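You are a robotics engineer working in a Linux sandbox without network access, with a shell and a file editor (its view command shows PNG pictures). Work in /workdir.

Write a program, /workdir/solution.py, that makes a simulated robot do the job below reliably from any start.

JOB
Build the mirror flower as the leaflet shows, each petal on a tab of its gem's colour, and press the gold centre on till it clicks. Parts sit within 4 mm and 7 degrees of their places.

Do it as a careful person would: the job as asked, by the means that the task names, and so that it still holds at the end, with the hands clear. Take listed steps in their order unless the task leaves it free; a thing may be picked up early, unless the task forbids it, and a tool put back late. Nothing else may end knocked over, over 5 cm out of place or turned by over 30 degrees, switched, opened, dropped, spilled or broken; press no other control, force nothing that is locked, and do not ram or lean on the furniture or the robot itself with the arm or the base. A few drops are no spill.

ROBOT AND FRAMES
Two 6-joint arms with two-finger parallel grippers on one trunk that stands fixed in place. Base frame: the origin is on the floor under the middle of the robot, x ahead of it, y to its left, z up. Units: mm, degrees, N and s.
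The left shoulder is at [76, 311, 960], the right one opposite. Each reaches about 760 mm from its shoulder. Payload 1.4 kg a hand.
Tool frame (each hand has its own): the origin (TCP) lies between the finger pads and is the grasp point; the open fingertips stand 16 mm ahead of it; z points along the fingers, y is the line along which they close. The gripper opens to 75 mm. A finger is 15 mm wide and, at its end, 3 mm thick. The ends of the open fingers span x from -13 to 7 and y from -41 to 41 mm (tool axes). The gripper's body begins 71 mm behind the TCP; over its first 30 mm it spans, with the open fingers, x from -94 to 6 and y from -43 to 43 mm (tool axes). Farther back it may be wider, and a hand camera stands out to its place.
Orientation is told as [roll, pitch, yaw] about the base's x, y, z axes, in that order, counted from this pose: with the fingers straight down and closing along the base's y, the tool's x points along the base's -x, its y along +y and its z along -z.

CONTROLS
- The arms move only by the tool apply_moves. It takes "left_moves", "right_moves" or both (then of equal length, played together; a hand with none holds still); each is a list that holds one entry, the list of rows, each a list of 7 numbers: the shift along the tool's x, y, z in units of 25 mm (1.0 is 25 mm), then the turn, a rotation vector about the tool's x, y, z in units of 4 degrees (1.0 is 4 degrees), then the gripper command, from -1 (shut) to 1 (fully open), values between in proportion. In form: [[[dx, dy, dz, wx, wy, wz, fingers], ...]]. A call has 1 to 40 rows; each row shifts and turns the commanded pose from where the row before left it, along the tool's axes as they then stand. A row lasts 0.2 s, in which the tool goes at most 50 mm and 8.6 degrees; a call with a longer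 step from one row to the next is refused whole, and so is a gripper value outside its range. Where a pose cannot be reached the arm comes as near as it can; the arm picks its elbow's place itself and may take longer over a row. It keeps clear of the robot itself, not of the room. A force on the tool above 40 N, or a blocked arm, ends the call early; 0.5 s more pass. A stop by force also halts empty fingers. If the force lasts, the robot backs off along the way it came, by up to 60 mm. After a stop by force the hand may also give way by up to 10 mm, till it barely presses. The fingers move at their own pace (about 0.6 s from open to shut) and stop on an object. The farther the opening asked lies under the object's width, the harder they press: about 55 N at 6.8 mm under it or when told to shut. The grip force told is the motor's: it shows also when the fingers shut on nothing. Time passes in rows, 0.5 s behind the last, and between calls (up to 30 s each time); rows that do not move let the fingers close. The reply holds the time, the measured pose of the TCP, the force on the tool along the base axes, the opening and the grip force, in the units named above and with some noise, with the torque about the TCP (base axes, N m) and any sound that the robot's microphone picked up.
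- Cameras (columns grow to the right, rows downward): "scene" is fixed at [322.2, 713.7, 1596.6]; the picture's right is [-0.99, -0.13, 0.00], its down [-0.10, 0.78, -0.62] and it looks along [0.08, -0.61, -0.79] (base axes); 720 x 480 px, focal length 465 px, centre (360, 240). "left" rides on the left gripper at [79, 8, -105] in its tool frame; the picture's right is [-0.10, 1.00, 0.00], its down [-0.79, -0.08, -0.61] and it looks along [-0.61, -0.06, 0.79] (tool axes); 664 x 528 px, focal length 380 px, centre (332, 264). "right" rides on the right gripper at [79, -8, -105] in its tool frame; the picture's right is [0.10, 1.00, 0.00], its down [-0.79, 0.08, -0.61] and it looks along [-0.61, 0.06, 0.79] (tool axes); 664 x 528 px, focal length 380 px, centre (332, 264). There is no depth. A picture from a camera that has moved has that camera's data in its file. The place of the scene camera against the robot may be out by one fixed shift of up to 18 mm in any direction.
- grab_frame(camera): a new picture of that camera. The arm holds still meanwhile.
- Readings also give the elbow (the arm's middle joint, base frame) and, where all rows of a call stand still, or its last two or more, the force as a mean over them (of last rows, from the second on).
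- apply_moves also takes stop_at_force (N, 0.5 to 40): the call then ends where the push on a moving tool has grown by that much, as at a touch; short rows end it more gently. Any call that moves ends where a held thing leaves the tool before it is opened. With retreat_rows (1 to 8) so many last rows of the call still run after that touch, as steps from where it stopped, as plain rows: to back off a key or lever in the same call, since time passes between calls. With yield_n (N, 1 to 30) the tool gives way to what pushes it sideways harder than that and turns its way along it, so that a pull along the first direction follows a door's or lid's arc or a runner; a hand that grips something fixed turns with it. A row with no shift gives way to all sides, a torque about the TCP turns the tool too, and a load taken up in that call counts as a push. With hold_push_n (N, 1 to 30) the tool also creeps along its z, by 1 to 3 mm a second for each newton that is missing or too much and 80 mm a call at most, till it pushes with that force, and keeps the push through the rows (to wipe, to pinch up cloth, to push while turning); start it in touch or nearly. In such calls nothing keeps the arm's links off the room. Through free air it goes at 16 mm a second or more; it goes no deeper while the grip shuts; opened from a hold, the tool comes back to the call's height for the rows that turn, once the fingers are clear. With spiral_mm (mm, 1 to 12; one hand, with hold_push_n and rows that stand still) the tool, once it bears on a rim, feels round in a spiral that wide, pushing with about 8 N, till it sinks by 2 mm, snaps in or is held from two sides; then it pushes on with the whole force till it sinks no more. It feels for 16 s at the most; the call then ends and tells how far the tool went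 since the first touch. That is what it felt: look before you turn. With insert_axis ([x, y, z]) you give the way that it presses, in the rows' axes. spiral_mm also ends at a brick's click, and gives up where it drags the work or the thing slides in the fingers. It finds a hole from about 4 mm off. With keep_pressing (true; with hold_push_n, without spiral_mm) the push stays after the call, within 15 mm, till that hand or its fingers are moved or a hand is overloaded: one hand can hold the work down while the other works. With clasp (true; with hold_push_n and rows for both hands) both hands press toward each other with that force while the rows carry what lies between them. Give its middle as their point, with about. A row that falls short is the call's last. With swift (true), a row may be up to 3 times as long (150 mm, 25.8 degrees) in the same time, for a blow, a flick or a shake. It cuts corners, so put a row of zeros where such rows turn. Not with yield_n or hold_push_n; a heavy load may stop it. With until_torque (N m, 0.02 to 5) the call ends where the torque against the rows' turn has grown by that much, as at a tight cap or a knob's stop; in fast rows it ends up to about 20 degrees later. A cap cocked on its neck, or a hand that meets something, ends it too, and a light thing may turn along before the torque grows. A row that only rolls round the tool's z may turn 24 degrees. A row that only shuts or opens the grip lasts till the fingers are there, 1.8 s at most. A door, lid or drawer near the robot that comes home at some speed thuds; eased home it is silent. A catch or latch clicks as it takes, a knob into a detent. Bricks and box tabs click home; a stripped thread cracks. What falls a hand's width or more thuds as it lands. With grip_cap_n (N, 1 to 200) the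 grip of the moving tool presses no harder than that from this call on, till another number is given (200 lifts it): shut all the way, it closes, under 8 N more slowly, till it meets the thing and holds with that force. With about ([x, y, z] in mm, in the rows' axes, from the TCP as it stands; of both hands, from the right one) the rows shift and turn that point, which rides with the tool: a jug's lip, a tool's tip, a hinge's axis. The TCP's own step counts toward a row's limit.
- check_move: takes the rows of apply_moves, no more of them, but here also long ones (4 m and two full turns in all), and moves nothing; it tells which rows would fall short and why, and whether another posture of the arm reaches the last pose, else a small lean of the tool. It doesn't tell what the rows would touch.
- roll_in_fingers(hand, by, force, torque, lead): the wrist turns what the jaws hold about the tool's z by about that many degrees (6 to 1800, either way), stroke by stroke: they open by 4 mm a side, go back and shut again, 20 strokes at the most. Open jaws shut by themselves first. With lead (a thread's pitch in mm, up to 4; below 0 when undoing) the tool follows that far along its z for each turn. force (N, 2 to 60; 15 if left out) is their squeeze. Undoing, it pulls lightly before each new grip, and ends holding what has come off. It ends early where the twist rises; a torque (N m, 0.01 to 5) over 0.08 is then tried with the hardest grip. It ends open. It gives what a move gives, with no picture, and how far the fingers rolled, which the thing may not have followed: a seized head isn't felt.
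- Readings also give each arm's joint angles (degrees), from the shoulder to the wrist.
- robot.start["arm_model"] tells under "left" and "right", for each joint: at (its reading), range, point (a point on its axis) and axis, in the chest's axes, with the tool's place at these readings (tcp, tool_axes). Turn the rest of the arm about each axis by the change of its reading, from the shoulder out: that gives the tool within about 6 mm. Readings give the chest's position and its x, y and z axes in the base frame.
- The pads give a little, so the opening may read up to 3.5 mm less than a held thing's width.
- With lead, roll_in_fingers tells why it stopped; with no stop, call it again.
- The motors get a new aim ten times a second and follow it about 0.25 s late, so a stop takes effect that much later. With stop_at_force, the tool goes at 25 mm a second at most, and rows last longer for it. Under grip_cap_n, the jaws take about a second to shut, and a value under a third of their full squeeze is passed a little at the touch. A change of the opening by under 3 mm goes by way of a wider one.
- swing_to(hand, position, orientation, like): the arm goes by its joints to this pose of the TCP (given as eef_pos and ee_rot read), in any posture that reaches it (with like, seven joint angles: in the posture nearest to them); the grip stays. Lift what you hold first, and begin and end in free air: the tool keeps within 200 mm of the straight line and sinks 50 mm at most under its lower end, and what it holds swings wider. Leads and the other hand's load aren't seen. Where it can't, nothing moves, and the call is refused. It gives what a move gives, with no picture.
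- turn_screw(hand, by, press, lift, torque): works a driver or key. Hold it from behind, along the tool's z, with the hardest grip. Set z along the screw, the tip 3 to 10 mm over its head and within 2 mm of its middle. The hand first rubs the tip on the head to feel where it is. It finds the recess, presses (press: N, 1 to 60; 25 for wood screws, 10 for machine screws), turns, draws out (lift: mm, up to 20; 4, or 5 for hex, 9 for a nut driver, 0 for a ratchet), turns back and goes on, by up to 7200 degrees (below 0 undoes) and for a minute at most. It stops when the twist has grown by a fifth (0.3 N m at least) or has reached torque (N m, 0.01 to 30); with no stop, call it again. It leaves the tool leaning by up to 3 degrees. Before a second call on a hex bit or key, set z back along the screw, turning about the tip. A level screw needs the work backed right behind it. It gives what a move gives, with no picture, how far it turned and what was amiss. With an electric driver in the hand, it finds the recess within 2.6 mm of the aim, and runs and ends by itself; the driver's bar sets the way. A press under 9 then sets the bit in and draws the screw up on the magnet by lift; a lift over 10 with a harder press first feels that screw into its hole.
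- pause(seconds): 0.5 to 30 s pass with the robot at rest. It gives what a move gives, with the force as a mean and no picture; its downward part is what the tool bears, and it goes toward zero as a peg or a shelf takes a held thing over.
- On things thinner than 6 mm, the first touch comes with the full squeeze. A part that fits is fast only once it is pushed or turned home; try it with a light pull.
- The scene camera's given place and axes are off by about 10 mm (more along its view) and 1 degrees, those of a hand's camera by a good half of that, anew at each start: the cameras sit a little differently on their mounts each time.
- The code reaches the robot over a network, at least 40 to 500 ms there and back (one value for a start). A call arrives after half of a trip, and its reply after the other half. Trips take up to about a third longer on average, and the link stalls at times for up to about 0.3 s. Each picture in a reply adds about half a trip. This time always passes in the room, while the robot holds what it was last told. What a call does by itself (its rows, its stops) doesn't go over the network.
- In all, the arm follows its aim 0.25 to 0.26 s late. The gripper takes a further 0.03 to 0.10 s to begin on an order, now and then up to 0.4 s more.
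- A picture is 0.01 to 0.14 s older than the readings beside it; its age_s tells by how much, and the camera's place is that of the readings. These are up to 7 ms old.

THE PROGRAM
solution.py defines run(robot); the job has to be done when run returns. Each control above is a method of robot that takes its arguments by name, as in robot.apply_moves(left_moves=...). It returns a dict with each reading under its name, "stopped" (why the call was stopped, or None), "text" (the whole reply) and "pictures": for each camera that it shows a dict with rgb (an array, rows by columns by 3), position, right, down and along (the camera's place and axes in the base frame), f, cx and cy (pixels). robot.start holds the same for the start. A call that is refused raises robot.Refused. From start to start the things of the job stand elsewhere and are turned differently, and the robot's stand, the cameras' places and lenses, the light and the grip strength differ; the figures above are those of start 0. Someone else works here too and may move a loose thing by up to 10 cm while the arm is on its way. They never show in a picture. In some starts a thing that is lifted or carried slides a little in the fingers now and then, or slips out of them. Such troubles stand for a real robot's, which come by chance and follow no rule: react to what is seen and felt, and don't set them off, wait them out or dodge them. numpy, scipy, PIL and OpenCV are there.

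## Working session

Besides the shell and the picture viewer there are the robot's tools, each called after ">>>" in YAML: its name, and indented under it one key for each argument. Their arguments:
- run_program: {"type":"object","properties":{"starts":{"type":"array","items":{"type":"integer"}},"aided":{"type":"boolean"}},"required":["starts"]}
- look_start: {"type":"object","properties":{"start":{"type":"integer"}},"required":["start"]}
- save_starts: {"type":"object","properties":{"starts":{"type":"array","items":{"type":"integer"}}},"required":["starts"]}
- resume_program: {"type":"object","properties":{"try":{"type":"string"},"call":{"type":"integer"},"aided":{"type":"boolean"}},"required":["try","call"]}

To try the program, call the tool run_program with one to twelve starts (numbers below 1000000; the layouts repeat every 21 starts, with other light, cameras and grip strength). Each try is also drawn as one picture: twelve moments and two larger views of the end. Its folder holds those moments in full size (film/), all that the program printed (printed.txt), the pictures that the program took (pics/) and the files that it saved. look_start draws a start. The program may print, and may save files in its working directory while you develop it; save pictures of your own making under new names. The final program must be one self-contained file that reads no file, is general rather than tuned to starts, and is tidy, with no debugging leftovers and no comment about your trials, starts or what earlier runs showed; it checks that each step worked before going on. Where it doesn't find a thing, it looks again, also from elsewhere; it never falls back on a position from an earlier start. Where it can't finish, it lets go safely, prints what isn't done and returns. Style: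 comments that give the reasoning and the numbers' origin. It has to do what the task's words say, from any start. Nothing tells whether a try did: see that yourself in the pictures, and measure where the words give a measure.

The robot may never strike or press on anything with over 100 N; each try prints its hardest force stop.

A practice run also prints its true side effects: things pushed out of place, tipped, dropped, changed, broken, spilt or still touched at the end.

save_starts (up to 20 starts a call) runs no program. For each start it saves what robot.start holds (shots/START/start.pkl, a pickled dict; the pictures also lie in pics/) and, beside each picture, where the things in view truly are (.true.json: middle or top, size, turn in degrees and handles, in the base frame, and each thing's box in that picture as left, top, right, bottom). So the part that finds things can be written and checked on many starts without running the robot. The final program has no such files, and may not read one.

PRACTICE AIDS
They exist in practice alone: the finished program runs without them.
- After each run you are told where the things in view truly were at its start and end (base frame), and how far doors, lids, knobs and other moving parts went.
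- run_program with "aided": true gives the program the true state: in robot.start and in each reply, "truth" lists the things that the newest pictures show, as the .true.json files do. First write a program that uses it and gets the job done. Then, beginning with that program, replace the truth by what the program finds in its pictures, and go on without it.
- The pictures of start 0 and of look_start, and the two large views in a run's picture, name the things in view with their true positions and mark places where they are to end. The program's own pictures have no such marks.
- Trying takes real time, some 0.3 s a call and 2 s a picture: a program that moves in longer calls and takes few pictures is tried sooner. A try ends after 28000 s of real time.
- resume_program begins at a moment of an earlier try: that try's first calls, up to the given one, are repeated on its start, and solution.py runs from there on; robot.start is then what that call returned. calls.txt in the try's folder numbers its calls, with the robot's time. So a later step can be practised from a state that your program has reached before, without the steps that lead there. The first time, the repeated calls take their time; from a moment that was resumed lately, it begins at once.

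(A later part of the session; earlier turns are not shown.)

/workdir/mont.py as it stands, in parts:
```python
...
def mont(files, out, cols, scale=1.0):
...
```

```bash
cd /workdir; ls; cat arm0.py; cat ex4.py
```

```text
an3.pkl
an3.py
an4.py
arm0.py
ba_disc.py
ba_petal.py
base0.py
disc_fit.pkl
ex1.py
ex2.py
ex3.py
ex4.py
grid.py
gridfit.pkl
gridfit.py
ik_part.py
kin0.py
kin1.py
mont.py
ortho.py
pics
runs
shots
solution.py
start0
v
vis0.py
vis1.py
wb.py
import numpy as np, cv2, pickle, time
from scipy.spatial.transform import Rotation as Rot
def pose(R=np.eye(3),p=(0,0,0)):
    T=np.eye(4);T[:3,:3]=R;T[:3,3]=p;return T
def inv(T): return pose(T[:3,:3].T,-T[:3,:3].T@T[:3,3])
def rx(d): c,s=np.cos(np.radians(d)),np.sin(np.radians(d));return np.array([[1,0,0],[0,c,-s],[0,s,c]])
def ry(d): c,s=np.cos(np.radians(d)),np.sin(np.radians(d));return np.array([[c,0,s],[0,1,0],[-s,0,c]])
def rz(d): c,s=np.cos(np.radians(d)),np.sin(np.radians(d));return np.array([[c,-s,0],[s,c,0],[0,0,1]])
R0=np.diag([-1.,1,-1])
def tool(psi,th): return rz(psi)@ry(-th)@R0
def read_pose(o,side):
    r=o[side+'_ee_rot'];return pose(rz(r[2])@ry(r[1])@rx(r[0])@R0,o[side+'_eef_pos'])
def fk(s,q):
    return (pose(rz(-s*q[0]),[60,300*s,960])@pose(ry(q[1]),[20,0,0])@pose(ry(q[2]),[0,0,264])@pose(ry(q[3]),[-60,0,245])
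        @pose(rx(-s*(q[4]-90)),[0,0,74])@pose(rz(-s*q[5]))@pose(p=[44,0,166.3]))
def ik(s,T):
    R,p=T[:3,:3],T[:3,3]
    W=p-44*R[:,0]-166.3*R[:,2]-[60,300*s,960]
    az=np.arctan2(W[1],W[0]); e=np.array([np.cos(az),np.sin(az),0]); n=np.array([-e[1],e[0],0])
    z=R[:,2]; pit=np.arctan2(z@e,z[2])%(2*np.pi)
    a=e*np.cos(pit)-np.array([0,0,np.sin(pit)])
    r,h=W@e-74*np.sin(pit)-20,W[2]-74*np.cos(pit)
    L1,L2,off=264,np.hypot(245,60),np.arctan2(60,245)
    c=(r*r+h*h-L1*L1-L2*L2)/(2*L1*L2)
    if abs(c)>1: return None
    b=np.arccos(c); q2=np.arctan2(r,h)-np.arctan2(L2*np.sin(b),L1+L2*np.cos(b)); q3=b+off; q4=pit-q2-q3
    return np.degrees([-s*az,q2,q3,q4,np.pi/2+s*np.arcsin(z@n),s*np.arctan2(R[:,1]@a,R[:,0]@a)])
LOG=[]
class Arm:
    def __init__(a,robot,side):
        a.robot=robot;a.side=side;a.s=1 if side=='left' else -1;a.g=1.
        a.note(robot.start);a.qc=a.q.copy()
    def note(a,o): a.o=o;a.T=read_pose(o,a.side);a.q=ik(a.s,a.T)
    def play(a,qs,tag='',**kw):
        rows=[];T=fk(a.s,a.qc)
        for q in qs:
            Tn=fk(a.s,q);d=inv(T)@Tn;T=Tn
            rows.append([float(x) for x in(*d[:3,3]/25,*Rot.from_matrix(d[:3,:3]).as_rotvec(degrees=True)/4,a.g)])
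        o=a.robot.apply_moves(**{a.side+'_moves':[rows]},**kw);a.qc=np.array(qs[-1]);a.note(o)
        LOG.append(dict(tag=tag,side=a.side,qc=a.qc.copy(),q=a.q.copy(),o=o))
        if o['stopped'] or 'reach' in o['text']: print(tag,o['stopped'],[x for x in o['text'].split('\n') if 'reach' in x])
    def to(a,q,tag='',still=4):
        n=int(np.ceil(max(np.abs(q-a.qc).sum()/7,np.abs(q-a.qc).max()/3.5,1)))
        qs=list(np.linspace(a.qc,q,n+1)[1:])+[q]*still
        for i in range(0,len(qs),40): a.play(qs[i:i+40],tag)
    def pic(a,tag='',cam=None):
        o=a.robot.grab_frame(camera=cam or a.side)
        LOG.append(dict(tag=tag,side=a.side,qc=a.qc.copy(),q=a.q.copy(),o=o,pic=o['pictures'][cam or a.side],cam=cam or a.side));return o
def save(): pickle.dump(LOG,open('log.pkl','wb'))
def run(robot):
    L=Arm(robot,'left');R=Arm(robot,'right')
    D=np.array([467,0,0.]) if robot.start['left_eef_pos'][1]>460 else np.array([467,-50,0.])
    rng=np.random.default_rng(1)
    for A in (L,R):
        A.to(ik(A.s,pose(tool(0,0),[260,A.s*450,960])))
    for A in (L,R):
        home=A.qc.copy()
        v=D[:2]-[60,300*A.s];az=np.degrees(np.arctan2(v[1],v[0]));e=rz(az)[:,0]
        q0=ik(A.s,pose(tool(az,20),D-e*(max(np.hypot(*v)-520,0)+20)+[0,0,850]))
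        A.to(q0)
        d=np.array([.45,1.85,1.0,1.15,1.0,.75]);b=np.array([0,.35,.1,0,0,0])
        if A is L:
          for rep in range(2):
            for a in [1.0,1.3,1.6,2.0,2.5]:
              for sg in (1,1,-1,-1):
                s=sg*np.array([1,1,-1,1,1,1])
                c=A.q-b
                A.play([c+s*d*a]*(rep+1)+[c]*2,f'pulse{rep} {a} {sg}')
        else:
          for k in range(20):
            s=np.array([1,1,1,-1,1,1]);t=q0+rng.uniform(-.3,.3,6)
            back=2*d+(1.5 if k<10 else .6)
            e0=t+s*d;mid=e0-s*back
            A.play([(A.qc+mid)/2,mid,mid,mid,mid+s*back*.5,mid+s*back*.75,e0,e0,e0,e0],'re')
        q1=ik(A.s,pose(tool(az,0),D-e*(max(np.hypot(*v)-480,0)+30)+[0,0,830]))
        A.to(q1)
        for g in (1,.3,-.2,-.45,-1):
            A.g=g;A.to(q1,still=5);A.pic('fing')
        A.g=1;A.to(q0);A.to(home)
    # each hand's shape as the other hand's camera shows it
    L.to(ik(1,pose(tool(0,0),[400,100,900])))
    R.to(ik(-1,pose(tool(70,50),[330,-110,960])));R.pic('other');R.pic('other','scene')
    L.to(ik(1,pose(tool(0,35),[450,100,900])));R.pic('other');R.pic('other','scene')
    L.to(ik(1,pose(tool(60,0),[400,140,900])));R.pic('other')
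    save()
```

```bash
cd /workdir; cat vis1.py; cat an3.py; cat an4.py; cat mont.py
```

```text
import numpy as np, cv2, pickle
from scipy.spatial.transform import Rotation as Rot
from arm0 import pose,inv,rx,ry,rz,fk,ik,tool,read_pose
def app(T,P): return np.asarray(P,float)@T[:3,:3].T+T[:3,3]
def twist(v): return pose(Rot.from_rotvec(v[:3],degrees=True).as_matrix(),v[3:6])
def untwist(T): return np.r_[Rot.from_matrix(T[:3,:3]).as_rotvec(degrees=True),T[:3,3]]
LIN=((np.arange(256)/255.)**2.2).astype(np.float32)
def ring(r,z,n=24,x=0):
    a=np.arange(n)*2*np.pi/n;return np.c_[x+r*np.cos(a),r*np.sin(a),np.full(n,z)]
def tab(k):
    h=(11,18)[k%2]
    return np.array([[45+a*(9-c),b*(2.5-c),z] for z,c in((0,0),(h-3.55,0),(h,1.7)) for a in(-1,1) for b in(-1,1)])@rz(36*k).T
HALF={'red':[[14.2,0],[19.9,5.4],[27.5,12.3],[35.2,18.4],[43.4,23.4],[51.6,27.5],[59.9,30.9],[68,33.6],[76.1,35.5],[82,36.4],[87,36.7],[92,36.3],[96.7,35.1],[100.9,32.7],[103.9,29],[106.1,25],[106.6,20.5],[106.5,16.6],[110,14.2],[113.2,11.3],[115.3,7.7],[116.4,4],[116.8,0]],
 'blue':[[14.2,0],[20,4.4],[27.7,10.1],[35.6,15],[43.7,18.8],[51.9,21.7],[58,23.3],[64,24.4],[69,24.8],[73.4,24.5],[77.9,23.6],[82,22],[86.2,19.7],[89.8,16.5],[92.7,12.7],[94.7,8.6],[95.7,4.2],[96.1,0]]}
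GEM={'red':85.8,'blue':71.8}
def petal(c):
    H=np.array(HALF[c]);O=np.r_[H,(H*[1,-1])[-2:0:-1]]
    return [('face','grey',np.c_[O,np.full(len(O),6.)]),
      ('hole','grey',np.array([[45+a*9.33,b*2.87,6] for a,b in((-1,-1),(1,-1),(1,1),(-1,1))])),
      ('solid',c,np.r_[ring(10.33,6,12,GEM[c]),ring(10.33,16.4,12,GEM[c]),ring(5.9,20,12,GEM[c])])]
PETAL={c:petal(c) for c in GEM}
DISC=[('solid',('red','blue')[k%2],tab(k)) for k in range(10)]+[('solid','gold',np.r_[ring(8,0),ring(8,14.6)]),('solid','gold',np.r_[ring(3.8,15),ring(3.8,22.9),ring(2.6,24.1)]),('face','white',ring(130,0,128))]
def sample(img,uv):
    m=uv.reshape(len(uv),-1,2).astype(np.float32)
    return cv2.remap(img,m,None,cv2.INTER_LINEAR,borderMode=cv2.BORDER_REPLICATE).reshape(uv.shape[:-1]+img.shape[2:])
def gains(rgb):
    im=cv2.blur(LIN[rgb],(3,3));r,g,b=im.transpose(2,0,1)
    m=(g*g>2.6*r*b)&(g>1.15*r)&(g>.03)&(g>.8*b)
    if m.sum()<500: return 0,np.ones(3,np.float32)
    return m.sum(),np.float32([.39,1,.66]/np.median(im[m]/g[m][:,None],0))
class Picture:
    def __init__(s,d,gain):
        s.rgb=d['rgb'];s.f=d['f'];s.c=np.array([d['cx']-.5,d['cy']-.5]);s.size=np.array(s.rgb.shape[1::-1])
        s.T=pose(Rot.from_matrix(np.array([d['right'],d['down'],d['along']]).T).as_matrix(),d['position'])
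        im=LIN[s.rgb];clip=np.clip((im.max(2,keepdims=True)-.8)*5,0,1)
        s.im=im=im*(gain+(1-gain)*clip)
        r,g,b=im.transpose(2,0,1);lo=np.minimum(np.minimum(r,g),b);hi=np.maximum(np.maximum(r,g),b)
        s.feat={'red':r-(g+b)/2,'blue':b-(r+g)/2,'gold':r-b,'grey':2*lo-hi,'white':lo,'black':-hi}
        s.hidden=np.zeros(r.shape,np.uint8)
    def proj(s,P): return P[...,:2]/np.maximum(P[...,2:],1.)*s.f+s.c
    def rays(s,uv): return np.concatenate([(np.asarray(uv)-s.c)/s.f,np.ones(np.shape(uv)[:-1]+(1,))],-1)
    def outline(s,T,kind,X):
        return X[cv2.convexHull(np.float32(s.proj(app(T,X))),returnPoints=False)[:,0]] if kind=='solid' else X
    def paint(s,T,kind,X,grow):
        m=np.zeros_like(s.hidden);uv=np.int32(np.clip(s.proj(app(T,s.outline(T,kind,X))),-2e4,2e4).round())
        cv2.fillPoly(m,[uv],1);cv2.polylines(m,[uv],True,1,2*grow+1);return m
    def marks(s,T,kind,X,spacing=3):
        X=s.outline(T,kind,X);P=app(T,X);uv=s.proj(P)
        d=np.roll(uv,-1,0)-uv;l=np.maximum(np.linalg.norm(d,axis=1),1e-9);u=d/l[:,None]
        front=(P[:,2]>20)&(np.roll(P[:,2],-1)>20)&(l<1500)
        cum=np.r_[0,np.cumsum(l*front)];at=np.arange(spacing/2,cum[-1],spacing)
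        a=np.searchsorted(cum,at)-1;t=at-cum[a];b=(a+1)%len(X)
        sharp=(u*np.roll(u,1,0)).sum(1)<.85
        ok=~(sharp[a]&(t<1.5))&~(sharp[b]&(l[a]-t<1.5))
        if kind=='solid': sg=np.sign((uv[:,0]*d[:,1]-uv[:,1]*d[:,0]).sum())
        else: sg=-1 if kind=='face' else 1
        if kind!='solid': sg*=np.sign((X[:,0]*np.roll(X[:,1],-1)-X[:,1]*np.roll(X[:,0],-1)).sum())
        M=X[a]+(X[b]-X[a])*(t/l[a])[:,None];p=s.proj(app(T,M))
        ok&=(p>3).all(1)&(p<s.size-4).all(1)
        return M[ok],u[a[ok]][:,::-1]*[sg,-sg],p[ok]
    def steps(s,colour,uv,n,reach):
        d=np.arange(-reach-3,reach+3.01,.5);tg=n[:,::-1]*[1,-1]
        at=uv[:,None,None]+d[None,:,None,None]*n[:,None,None]+np.arange(-1,2)[None,None,:,None]*tg[:,None,None]
        P=sample(s.feat[colour],at).mean(2);B=-sample(s.feat['black'],at[:,:,1])
        x=np.arange(-5,6)*.5;k=-x*np.exp(-x*x/2);k/=k[:5].sum()
        win=np.lib.stride_tricks.sliding_window_view
        S=win(P,11,axis=1)@k;d=d[5:-5];rel=S/(win(B,11,axis=1).mean(2)+.02)
        peak=(S[:,1:-1]>=S[:,:-2])&(S[:,1:-1]>=S[:,2:])
        q=np.minimum(rel[:,1:-1],1.)*peak
        i=np.argmax(q*np.exp(-.5*(d[1:-1]/reach)**2),1)+1;r=np.arange(len(i))
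        a,b,c=S[r,i-1],S[r,i],S[r,i+1]
        return d[i]+.5*np.clip(.5*(a-c)/np.minimum(a-2*b+c,-1e-9),-1,1),q[r,i-1]
WEAK={'red':.08,'blue':.06,'gold':.05,'grey':.25,'white':.15,'black':.3}
def edges(pic,shapes,T,reach,covers=()):
    """covers: (mask, height of top in the object's frame)"""
    masks=[(pic.paint(T,k,X,2) if k=='solid' else None,X[:,2].max()) for k,c,X in shapes]
    out=[]
    for i,(k,c,X) in enumerate(shapes):
        M,n,p=pic.marks(T,k,X);u,v=np.int32(p.round()).T
        ok=pic.hidden[v,u]==0
        for j,(m,top) in enumerate([*masks,*covers]):
            if m is not None and j!=i: ok&=(m[v,u]==0)|(M[:,2]>top-.3)
        if ok.any():
            d,q=pic.steps(c,p[ok],n[ok],reach)
            out.append((M[ok],n[ok],p[ok]+n[ok]*d[:,None],q>WEAK[c],np.full(len(d),i)))
    return [np.concatenate(x) for x in zip(*out)] if out else None
def jac(pic,T,M,n):
    P=app(T,M);g=np.c_[n,-(n*P[:,:2]).sum(1)/P[:,2]]*(pic.f/P[:,2:])@T[:3,:3]
    return np.c_[np.cross(M,g)*np.pi/180,g]
def fit(pic,shapes,T0,sigma,reaches,covers=(),T=None,pivot=(0,0,0)):
    C=pose(p=pivot);T=T0 if T is None else T
    W0=np.diag(np.r_[1/np.asarray(sigma,float)**2,[1/.25**2]*2]);face=np.array([k!='solid' for k,_,_ in shapes])
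    bias=np.zeros(2)
    for reach in reaches:
        E=edges(pic,shapes,T,reach,covers)
        if E is None: return None
        M,n,p,good,which=E;B=np.c_[face[which],~face[which]]*1.
        for it in range(5):
            r=((p-pic.proj(app(T,M)))*n).sum(1)-B@bias
            sc=max(reach/4*(2 if it<2 else 1),.5)
            w=good/(1+(r/sc)**2)**2/(3*sc)**2
            J=np.c_[jac(pic,T@C,M-pivot,n),B];H=J.T@(J*w[:,None])
            x=np.linalg.solve(H+W0,J.T@(w*r)-W0@np.r_[untwist(inv(T0@C)@T@C),bias])
            T=T@C@twist(x)@inv(C);bias=bias+x[6:]
    inl=good&(abs(r)<1)
    cov=np.linalg.inv(H+W0)[:6,:6]
    return dict(T=T,cov=cov,n=len(r),inl=inl,which=which,r=r,p=p,good=good,bias=bias,M=M)
def blobs(pic,colour,least=12):
    f=cv2.GaussianBlur(pic.feat[colour],(0,0),.7);hi=cv2.GaussianBlur(-pic.feat['black'],(0,0),.7)
    m=(f>{'red':.6,'blue':.5}[colour]*hi+.004)&(pic.hidden==0)
    n,lab,st,ce=cv2.connectedComponentsWithStats(m.astype(np.uint8))
    k=st[1:,4]>=least
    return ce[1:][k],st[1:,4][k]
def draw(pic,items,z=2):
    im=cv2.resize(pic.rgb[...,::-1],None,fx=z,fy=z,interpolation=cv2.INTER_CUBIC)
    for shapes,T,F in items:
        for k,c,X in shapes:
            P=app(T,pic.outline(T,k,X));P=P[P[:,2]>10]
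            if len(P)>2: cv2.polylines(im,[np.int32((pic.proj(P).clip(-3000,3000)*z+(z-1)/2)*16)],True,(0,255,255),1,cv2.LINE_AA,4)
        if F:
            for p,a,g in zip(F['p'],F['inl'],F['good']): cv2.circle(im,np.int32((p*z+(z-1)/2)*16),16,(0,255,0) if a else (0,0,255) if g else (255,0,255),-1,cv2.LINE_AA,4)
    return im
from vis1 import *
from mont import mont
import time
np.set_printoptions(precision=2,suppress=True,linewidth=200)
def snap(pic,T):
    C=[blobs(pic,c)[0] for c in('red','blue')];M=np.array([X.mean(0) for _,_,X in DISC[:10]]);uv=pic.proj(app(T,M));best=(0,None)
    for k in range(10):
        for c in C[k%2]:
            d=c-uv[k]
            if np.linalg.norm(d)<90:
                sc=sum(np.exp(-np.min(np.sum((C[j%2]-uv[j]-d)**2,1))/200) for j in range(10) if len(C[j%2]))
                if sc>best[0]:best=(sc,d)
    if best[1] is None: return T
    pr=[(k,C[k%2][np.argmin(np.sum((C[k%2]-uv[k]-best[1])**2,1))]) for k in range(10) if len(C[k%2])]
    pr=[(k,c) for k,c in pr if np.linalg.norm(c-uv[k]-best[1])<20]
    from scipy.optimize import least_squares
    r=least_squares(lambda x:np.r_[(pic.proj(app(T@twist(x),M[[k for k,_ in pr]]))-[c for _,c in pr]).ravel()/3,x[:3]/2,x[3:]/10],np.zeros(6),loss='soft_l1')
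    return T@twist(r.x)
R={}
for s,D in {0:(467,0),5:(517,50),15:(467,-100)}.items():
  L=pickle.load(open(f'runs/005_start{s}/log.pkl','rb'));ims=[]
  for side in['left','right']:
    C=[l for l in L if 'pic' in l and l['side']==side]
    g=max((gains(l['pic']['rgb']) for l in C[::4]),key=lambda x:x[0])[1]
    mx=np.max([l['pic']['rgb'].max(2) for l in C],0);fm=cv2.dilate(cv2.morphologyEx((mx<105).astype(np.uint8),cv2.MORPH_OPEN,np.ones((3,3))),np.ones((9,9)));fm[420:]=1
    out=[];t=time.time()
    for l in C:
        pic=Picture(l['pic'],g);pic.hidden=fm
        T0=inv(pic.T)@pose(p=[*D,758])
        F=fit(pic,DISC,T0,[3,3,3,15,15,15],[16,10,6,3,2,2],T=snap(pic,T0))
        out.append(dict(tag=l['tag'],q=l['q'],qc=l['qc'],cam=pic.T,T=F['T'],cov=F['cov'],frac=F['inl'].mean(),n=F['n'],bias=F['bias']))
        if l['tag']=='c' and len(out)%8==0: ims.append(draw(pic,[(DISC,F['T'],F)],1))
    print(s,side,g,(time.time()-t)/len(C),'frac',np.array([o['frac'] for o in out if o['tag']=='c']),'bias',np.mean([o['bias'] for o in out],0))
    R[s,side]=out
  mont(ims,f'v/d{s}.png',2)
pickle.dump(R,open('an3.pkl','wb'))
from vis1 import *
from scipy.optimize import least_squares
np.set_printoptions(precision=2,suppress=True,linewidth=220)
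R=pickle.load(open('an3.pkl','rb'))
def frames(s,q):
    T=pose(rz(-s*q[0]),[60,300*s,960]);o=[(T,[0,0,-s])]
    T=T@pose(ry(q[1]),[20,0,0]);o.append((T,[0,1,0]))
    T=T@pose(ry(q[2]),[0,0,264]);o.append((T,[0,1,0]))
    T=T@pose(ry(q[3]),[-60,0,245]);o.append((T,[0,1,0]))
    T=T@pose(rx(-s*(q[4]-90)),[0,0,74]);o.append((T,[-s,0,0]))
    T=T@pose(rz(-s*q[5]));o.append((T,[0,0,-s]))
    return o
def grav(s,q):
    F=frames(s,q);m=[(1,1.4,[0,0,130]),(2,1.,[-50,0,120]),(3,.45,[0,0,50]),(4,.4,[0,0,20]),(5,.7,[0,0,70])]
    return np.array([sum(np.cross(app(F[i][0],c)-T[:3,3],[0,0,-9.81*k])@(T[:3,:3]@a)/1000 for i,k,c in m if i>=j) for j,(T,a) in enumerate(F)])
for (st,side),O in R.items():
    s=1 if side=='left' else -1;D={0:(467,0),5:(517,50),15:(467,-100)}[st]
    Mn=np.mean([untwist(inv(fk(s,o['q']))@o['cam']) for o in O],0);M=twist(Mn)
    q=[ik(s,o['cam']@inv(M)) for o in O];G=[grav(s,x) for x in q]
    obs=[pose(p=[*D,758])@inv(o['T']) for o in O]
    wt=np.array([1 if o['tag']=='c' else .25 for o in O]);c=wt==1
    raw=np.array([untwist(inv(fk(s,x))@ob@inv(M)) for x,ob in zip(q,obs)])
    print(st,side,'mount',Mn,'raw mean',raw[c].mean(0),'sd',raw[c].std(0))
    for name,use in[('off',[1,0,0,0]),('off+sag',[1,1,0,0]),('off+sag+fr',[1,1,1,0]),('off+sag+fr+gain',[1,1,1,1])]:
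        def res(x):
            out=[]
            for xq,g,ob,o in zip(q,G,obs,O):
                e=o['qc']-o['q']
                T=twist(x[30:36]*[0,0,0,1,1,1])@fk(s,xq+x[:6]+use[1]*x[6:12]*g+use[2]*x[12:18]*e+use[3]*x[18:24]*(xq-[30,45,75,40,90,0])/57)@twist(x[24:30])
                out.append(untwist(inv(T)@ob@inv(M)))
            return np.array(out)
        r=least_squares(lambda x:np.r_[(res(x)*wt[:,None]/[.1,.1,.1,.3,.3,.3]).ravel(),x/np.r_[[3]*6,[1]*6,[.3]*6,[2]*6,1,1,1,5,5,5,[1]*6]],np.zeros(36),max_nfev=8);e=res(r.x)
        print('  ',name,'rms',np.sqrt((e[c]**2).mean(0)),'stair',e[~c].std(0) if (~c).any() else '')
        if name in('off+sag+fr+gain','off+sag'): print('      ',*r.x.reshape(6,6))
import sys, cv2, numpy as np
def mont(files, out, cols, scale=1.0):
    ims=[cv2.imread(f) if isinstance(f,str) else f for f in files]
    ims=[cv2.resize(i,None,fx=scale,fy=scale,interpolation=cv2.INTER_AREA if scale<1 else cv2.INTER_CUBIC) for i in ims]
    h=max(i.shape[0] for i in ims); w=max(i.shape[1] for i in ims)
    rows=(len(ims)+cols-1)//cols
    M=np.zeros((rows*h,cols*w,3),np.uint8)
    for k,i in enumerate(ims):
        M[(k//cols)*h:(k//cols)*h+i.shape[0],(k%cols)*w:(k%cols)*w+i.shape[1]]=i
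    cv2.imwrite(out,M)
if __name__=='__main__':
    mont(sys.argv[4:],sys.argv[1],int(sys.argv[2]),float(sys.argv[3]))
```

```bash
cd /workdir; cat > an6.py <<'EOF'
from vis1 import *
from mont import mont
np.set_printoptions(precision=2,suppress=True,linewidth=220)
for st in (0,2):
    L=pickle.load(open(f'runs/006_start{st}/log.pkl','rb'))
    prev=None
    for l in L:
        if l['tag'].startswith('pulse'):
            print(l['tag'],l['q']-prev['q'])
        prev=l
    E=np.array([l['q']-l['qc'] for l in L if l['tag']=='re'])
    print(E); print(E[:10].std(0),E[10:].std(0))
    ims=[l['pic']['rgb'][...,::-1] for l in L if l['tag']=='fing' and 'pic' in l]
    print([ (l['side'],l['o'][l['side']+'_width']) for l in L if l['tag']=='fing' and 'pic' in l])
    mont(ims,f'v/fing{st}.png',5,.6)
    ims=[l['pic']['rgb'][...,::-1] for l in L if l['tag']=='other' and 'pic' in l]
    mont(ims,f'v/other{st}.png',3,1)
EOF
python3 an6.py
```

```text
pulse0 1.0 1 [-0.01  0.03 -0.22  0.19 -0.   -0.01]
pulse0 1.0 1 [ 0.   -0.01 -0.01  0.02  0.    0.  ]
pulse0 1.0 -1 [-0.02  0.01 -0.01  0.   -0.01 -0.02]
pulse0 1.0 -1 [-0.05 -0.02  0.02  0.01 -0.02 -0.05]
pulse0 1.3 1 [ 0.02 -0.02  0.06 -0.04  0.01  0.02]
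pulse0 1.3 1 [ 0.   -0.05  0.1  -0.06  0.    0.  ]
pulse0 1.3 -1 [ 0.01 -0.01  0.04 -0.24 -0.    0.01]
pulse0 1.3 -1 [-0.05  0.02 -0.03  0.01 -0.02 -0.05]
pulse0 1.6 1 [ 0.01  0.08 -0.06  0.17  0.04  0.1 ]
pulse0 1.6 1 [ 0.04 -0.01 -0.01  0.02  0.11  0.03]
pulse0 1.6 -1 [-0.03  0.06 -0.1  -0.16 -0.04 -0.12]
pulse0 1.6 -1 [ 0.05 -0.01 -0.    0.01  0.08 -0.05]
pulse0 2.0 1 [-0.03  0.42 -0.28  0.45  0.23  0.07]
pulse0 2.0 1 [ 0.02  0.42 -0.45  0.43  0.21  0.01]
pulse0 2.0 -1 [-0.05 -0.26  0.25 -0.39 -0.12 -0.04]
pulse0 2.0 -1 [-0.06 -0.28  0.1  -0.22 -0.06 -0.15]
pulse0 2.5 1 [ 0.09  1.02 -0.79  0.76  0.37  0.18]
pulse0 2.5 1 [ 0.06  0.75 -0.56  0.61  0.38  0.24]
pulse0 2.5 -1 [ 0.03 -0.92  0.48 -0.66 -0.19 -0.25]
pulse0 2.5 -1 [ 0.04 -0.62  0.28 -0.46 -0.16 -0.15]
pulse1 1.0 1 [-0.02 -0.03 -0.11  0.24 -0.14 -0.11]
pulse1 1.0 1 [-0.03  0.11 -0.27  0.36  0.03  0.07]
pulse1 1.0 -1 [ 0.06  0.01 -0.01  0.    0.09 -0.04]
pulse1 1.0 -1 [ 0.05 -0.08  0.08 -0.1   0.01  0.04]
pulse1 1.3 1 [-0.05  0.07 -0.06  0.18  0.09 -0.04]
pulse1 1.3 1 [0.04 0.11 0.03 0.16 0.22 0.04]
pulse1 1.3 -1 [-0.02 -0.01 -0.04  0.04 -0.01 -0.02]
pulse1 1.3 -1 [-0.   -0.03 -0.02 -0.05 -0.   -0.  ]
pulse1 1.6 1 [-0.01  0.7  -0.61  0.81  0.3   0.27]
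pulse1 1.6 1 [ 0.05  0.56 -0.27  0.72  0.31  0.33]
pulse1 1.6 -1 [-0.04 -0.62  0.28 -0.67 -0.11 -0.32]
pulse1 1.6 -1 [-0.07 -0.5   0.06 -0.58 -0.13 -0.35]
pulse1 2.0 1 [ 0.06  2.01 -1.48  1.37  0.43  0.33]
pulse1 2.0 1 [ 0.04  1.52 -0.98  0.97  0.43  0.42]
pulse1 2.0 -1 [-0.05 -1.17  0.37 -0.71 -0.53 -0.43]
pulse1 2.0 -1 [-0.08 -1.18  0.26 -0.68 -0.54 -0.36]
pulse1 2.5 1 [ 0.31  2.06 -1.32  1.18  0.99  0.86]
pulse1 2.5 1 [ 0.19  1.93 -0.94  0.84  0.95  0.57]
pulse1 2.5 -1 [-0.31 -2.18  1.24 -1.2  -0.91 -0.78]
pulse1 2.5 -1 [-0.15 -1.97  1.24 -0.98 -0.85 -0.71]
[[-0.34 -1.75 -0.13  0.65 -1.11 -0.78]
 [-0.44 -1.74 -0.15  1.   -1.22 -0.68]
 [-0.36 -1.38 -0.88  1.34 -1.02 -0.52]
 [-0.28 -1.56 -0.5   1.08 -0.93 -0.58]
 [-0.42 -1.52 -0.7   1.29 -1.2  -0.75]
 [-0.35 -1.46 -0.5   1.05 -1.07 -0.71]
 [-0.4  -1.42 -0.75  1.24 -1.   -0.71]
 [-0.43 -1.51 -0.57  1.11 -1.12 -0.65]
 [-0.41 -1.59 -0.47  0.99 -1.11 -0.62]
 [-0.31 -1.19 -1.2   1.62 -0.95 -0.5 ]
 [-0.37 -1.4  -1.21  1.48 -1.02 -0.4 ]
 [-0.35 -1.45 -1.24  1.54 -0.82 -0.53]
 [-0.43 -1.44 -0.76  1.18 -0.99 -0.67]
 [-0.48 -1.79 -0.63  1.04 -1.01 -0.43]
 [-0.49 -1.73 -0.75  1.15 -1.07 -0.5 ]
 [-0.42 -1.74 -0.47  0.96 -1.01 -0.57]
 [-0.49 -1.48 -0.94  1.27 -1.15 -0.6 ]
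 [-0.55 -1.38 -1.33  1.64 -1.02 -0.55]
 [-0.52 -1.53 -0.6   1.29 -0.98 -0.7 ]
 [-0.46 -1.58 -0.63  1.05 -1.1  -0.44]]
[0.05 0.16 0.31 0.24 0.09 0.09] [0.06 0.14 0.29 0.22 0.08 0.1 ]Traceback (most recent call last):
  File "/workdir/an6.py", line 14, in <module>
    print([ (l['side'],l['o'][l['side']+'_width']) for l in L if l['tag']=='fing' and 'pic' in l])
                       ~~~~~~^^^^^^^^^^^^^^^^^^^^
KeyError: 'left_width'
```

```bash
cd /workdir; sed -i "/_width/d" an6.py; sed -i "s/if l\['tag'\].startswith('pulse'):/if l['tag'].startswith('pulse') and st==2:/" an6.py; python3 an6.py | tail -64; python3 - <<'EOF'
import pickle
L=pickle.load(open('/workdir/runs/006_start0/log.pkl','rb'))
for i,l in enumerate(L):
    if l['tag']=='fing': print(i,L[i-1]['o'].get(l['side']+'_width'))
print(L[-1]['o']['text'])
print(L[-2]['o']['text'])
EOF
```

```text
 [-0.52 -1.53 -0.6   1.29 -0.98 -0.7 ]
 [-0.46 -1.58 -0.63  1.05 -1.1  -0.44]]
[0.05 0.16 0.31 0.24 0.09 0.09] [0.06 0.14 0.29 0.22 0.08 0.1 ]
pulse0 1.0 1 [-0.11 -0.13 -0.04 -0.03 -0.04 -0.1 ]
pulse0 1.0 1 [ 0.01 -0.02  0.03 -0.01  0.    0.01]
pulse0 1.0 -1 [ 0.04  0.01 -0.03  0.03 -0.02 -0.06]
pulse0 1.0 -1 [-0.01  0.   -0.01  0.    0.03  0.08]
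pulse0 1.3 1 [-0.03  0.07 -0.15  0.17 -0.01 -0.03]
pulse0 1.3 1 [ 0.03 -0.01 -0.    0.01 -0.02 -0.07]
pulse0 1.3 -1 [-0.08 -0.09  0.17 -0.18  0.    0.02]
pulse0 1.3 -1 [-0.08  0.09 -0.15  0.07  0.01  0.02]
pulse0 1.6 1 [ 0.08  0.02 -0.05  0.13 -0.01 -0.02]
pulse0 1.6 1 [-0.06 -0.12  0.19  0.02  0.01  0.03]
pulse0 1.6 -1 [-0.04  0.01  0.16 -0.07 -0.04 -0.13]
pulse0 1.6 -1 [-0.04 -0.    0.03 -0.03  0.05 -0.14]
pulse0 2.0 1 [ 0.16  0.38 -0.39  0.31  0.16  0.15]
pulse0 2.0 1 [-0.02  0.23 -0.35  0.52  0.06  0.17]
pulse0 2.0 -1 [-0.02 -0.43  0.45 -0.32 -0.07 -0.21]
pulse0 2.0 -1 [-0.02 -0.54  0.53 -0.19  0.06 -0.11]
pulse0 2.5 1 [-0.04  0.62 -0.29  0.36  0.16  0.15]
pulse0 2.5 1 [ 0.05  0.47 -0.13  0.27  0.28  0.24]
pulse0 2.5 -1 [-0.09 -1.01  1.12 -0.61 -0.19 -0.27]
pulse0 2.5 -1 [-0.08 -0.87  0.95 -0.68 -0.27 -0.17]
pulse1 1.0 1 [ 0.08 -0.13  0.18 -0.14 -0.01 -0.02]
pulse1 1.0 1 [ 0.    0.01  0.01 -0.02  0.    0.  ]
pulse1 1.0 -1 [ 0.   -0.01 -0.01  0.02  0.    0.  ]
pulse1 1.0 -1 [-0.03  0.01 -0.01  0.   -0.01 -0.03]
pulse1 1.3 1 [ 0.08  0.14 -0.13  0.19  0.13  0.07]
pulse1 1.3 1 [-0.   -0.04  0.06 -0.03 -0.03 -0.1 ]
pulse1 1.3 -1 [-0.1  -0.27  0.29 -0.22 -0.   -0.  ]
pulse1 1.3 -1 [-0.05 -0.17  0.57 -0.2   0.02  0.05]
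pulse1 1.6 1 [-0.05  0.58 -0.06  0.28  0.29  0.23]
pulse1 1.6 1 [ 0.06  0.63 -0.12  0.19  0.29  0.25]
pulse1 1.6 -1 [ 0.02 -0.56  0.45 -0.49 -0.12 -0.36]
pulse1 1.6 -1 [-0.03 -0.36  0.16 -0.3  -0.21 -0.31]
pulse1 2.0 1 [ 0.01  1.79 -1.02  0.83  0.35  0.38]
pulse1 2.0 1 [ 0.14  1.82 -0.46  0.65  0.46  0.51]
pulse1 2.0 -1 [-0.14 -1.98  1.49 -1.22 -0.36 -0.52]
pulse1 2.0 -1 [-0.02 -1.57  1.12 -0.85 -0.34 -0.39]
pulse1 2.5 1 [ 0.23  1.52 -0.72  0.91  0.69  0.88]
pulse1 2.5 1 [ 0.21  1.33 -0.04  0.73  0.7   0.79]
pulse1 2.5 -1 [-0.19 -1.89  1.08 -1.01 -0.64 -0.57]
pulse1 2.5 -1 [-0.13 -1.79  0.62 -1.04 -0.73 -0.69]
[[-0.35 -1.15 -0.37  1.09 -1.   -0.73]
 [-0.32 -1.53 -0.32  1.15 -0.86 -0.79]
 [-0.56 -1.51 -0.37  1.05 -1.09 -1.02]
 [-0.31 -1.31 -0.95  1.68 -1.09 -0.74]
 [-0.22 -1.42 -0.42  1.11 -1.11 -0.78]
 [-0.48 -1.47 -0.32  1.18 -1.12 -0.87]
 [-0.39 -1.67 -0.14  1.08 -1.24 -0.82]
 [-0.43 -1.67  0.06  1.04 -1.03 -0.68]
 [-0.34 -1.6  -0.38  1.3  -1.07 -0.78]
 [-0.37 -1.29 -0.46  0.97 -1.07 -0.87]
 [-0.64 -1.64 -0.62  1.34 -1.16 -0.78]
 [-0.38 -1.63 -0.47  1.16 -0.97 -0.68]
 [-0.27 -1.57 -0.44  1.28 -0.95 -0.84]
 [-0.37 -1.84 -0.36  1.33 -0.98 -0.64]
 [-0.25 -1.44 -0.67  1.38 -0.81 -0.59]
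 [-0.42 -1.53 -0.52  1.3  -1.12 -0.6 ]
 [-0.47 -1.38 -0.61  1.15 -1.06 -0.61]
 [-0.5  -1.8   0.2   0.83 -1.11 -0.82]
 [-0.31 -1.35 -0.86  1.17 -1.05 -0.62]
 [-0.55 -1.75 -0.11  1.1  -1.27 -0.93]]
[0.09 0.16 0.24 0.19 0.09 0.09] [0.12 0.16 0.29 0.15 0.12 0.11]
45 74.8
47 49.1
49 29.9
51 20.9
53 0.0
79 75.0
81 49.0
83 29.9
85 21.1
87 0.1
taken
time_s: 195.0
left_eef_pos: [398.4, 140.5, 902.1]
left_ee_rot: [-0.8, -1.2, 58.8]
left_ft_force: [-10.3, 3.8, -1.9]
left_mean force: [-9.47, 2.63, -2.33]
left_wrist_torque: [0.07, -0.13, -0.08]
left_width: 75.0
left_grip_force: 0.1
left_joint angles: [19.1, 24.9, 0.0, 91.8, 62.3, 91.0, 77.8]
left_elbow: [185.5, 256.4, 1200.5]
right_eef_pos: [329.7, -111.9, 954.9]
right_ee_rot: [1.9, -48.3, 67.5]
right_ft_force: [6.3, 0.4, 2.6]
right_mean force: [5.29, 1.02, 1.87]
right_wrist_torque: [-0.18, 0.15, -0.1]
right_width: 75.0
right_grip_force: 0.2
right_joint angles: [22.4, -11.2, 0.0, 129.1, 24.9, 56.5, -34.4]
right_elbow: [30.7, -313.4, 1216.7]
left joints allow a turn about the tool's z of: [200.0, -30.0]
chest position: [0.3, -0.0, 960.0]
chest axes: [[1.0, 0.0, 0.0], [0.0, 1.0, 0.0], [0.0, 0.0, 1.0]]
```

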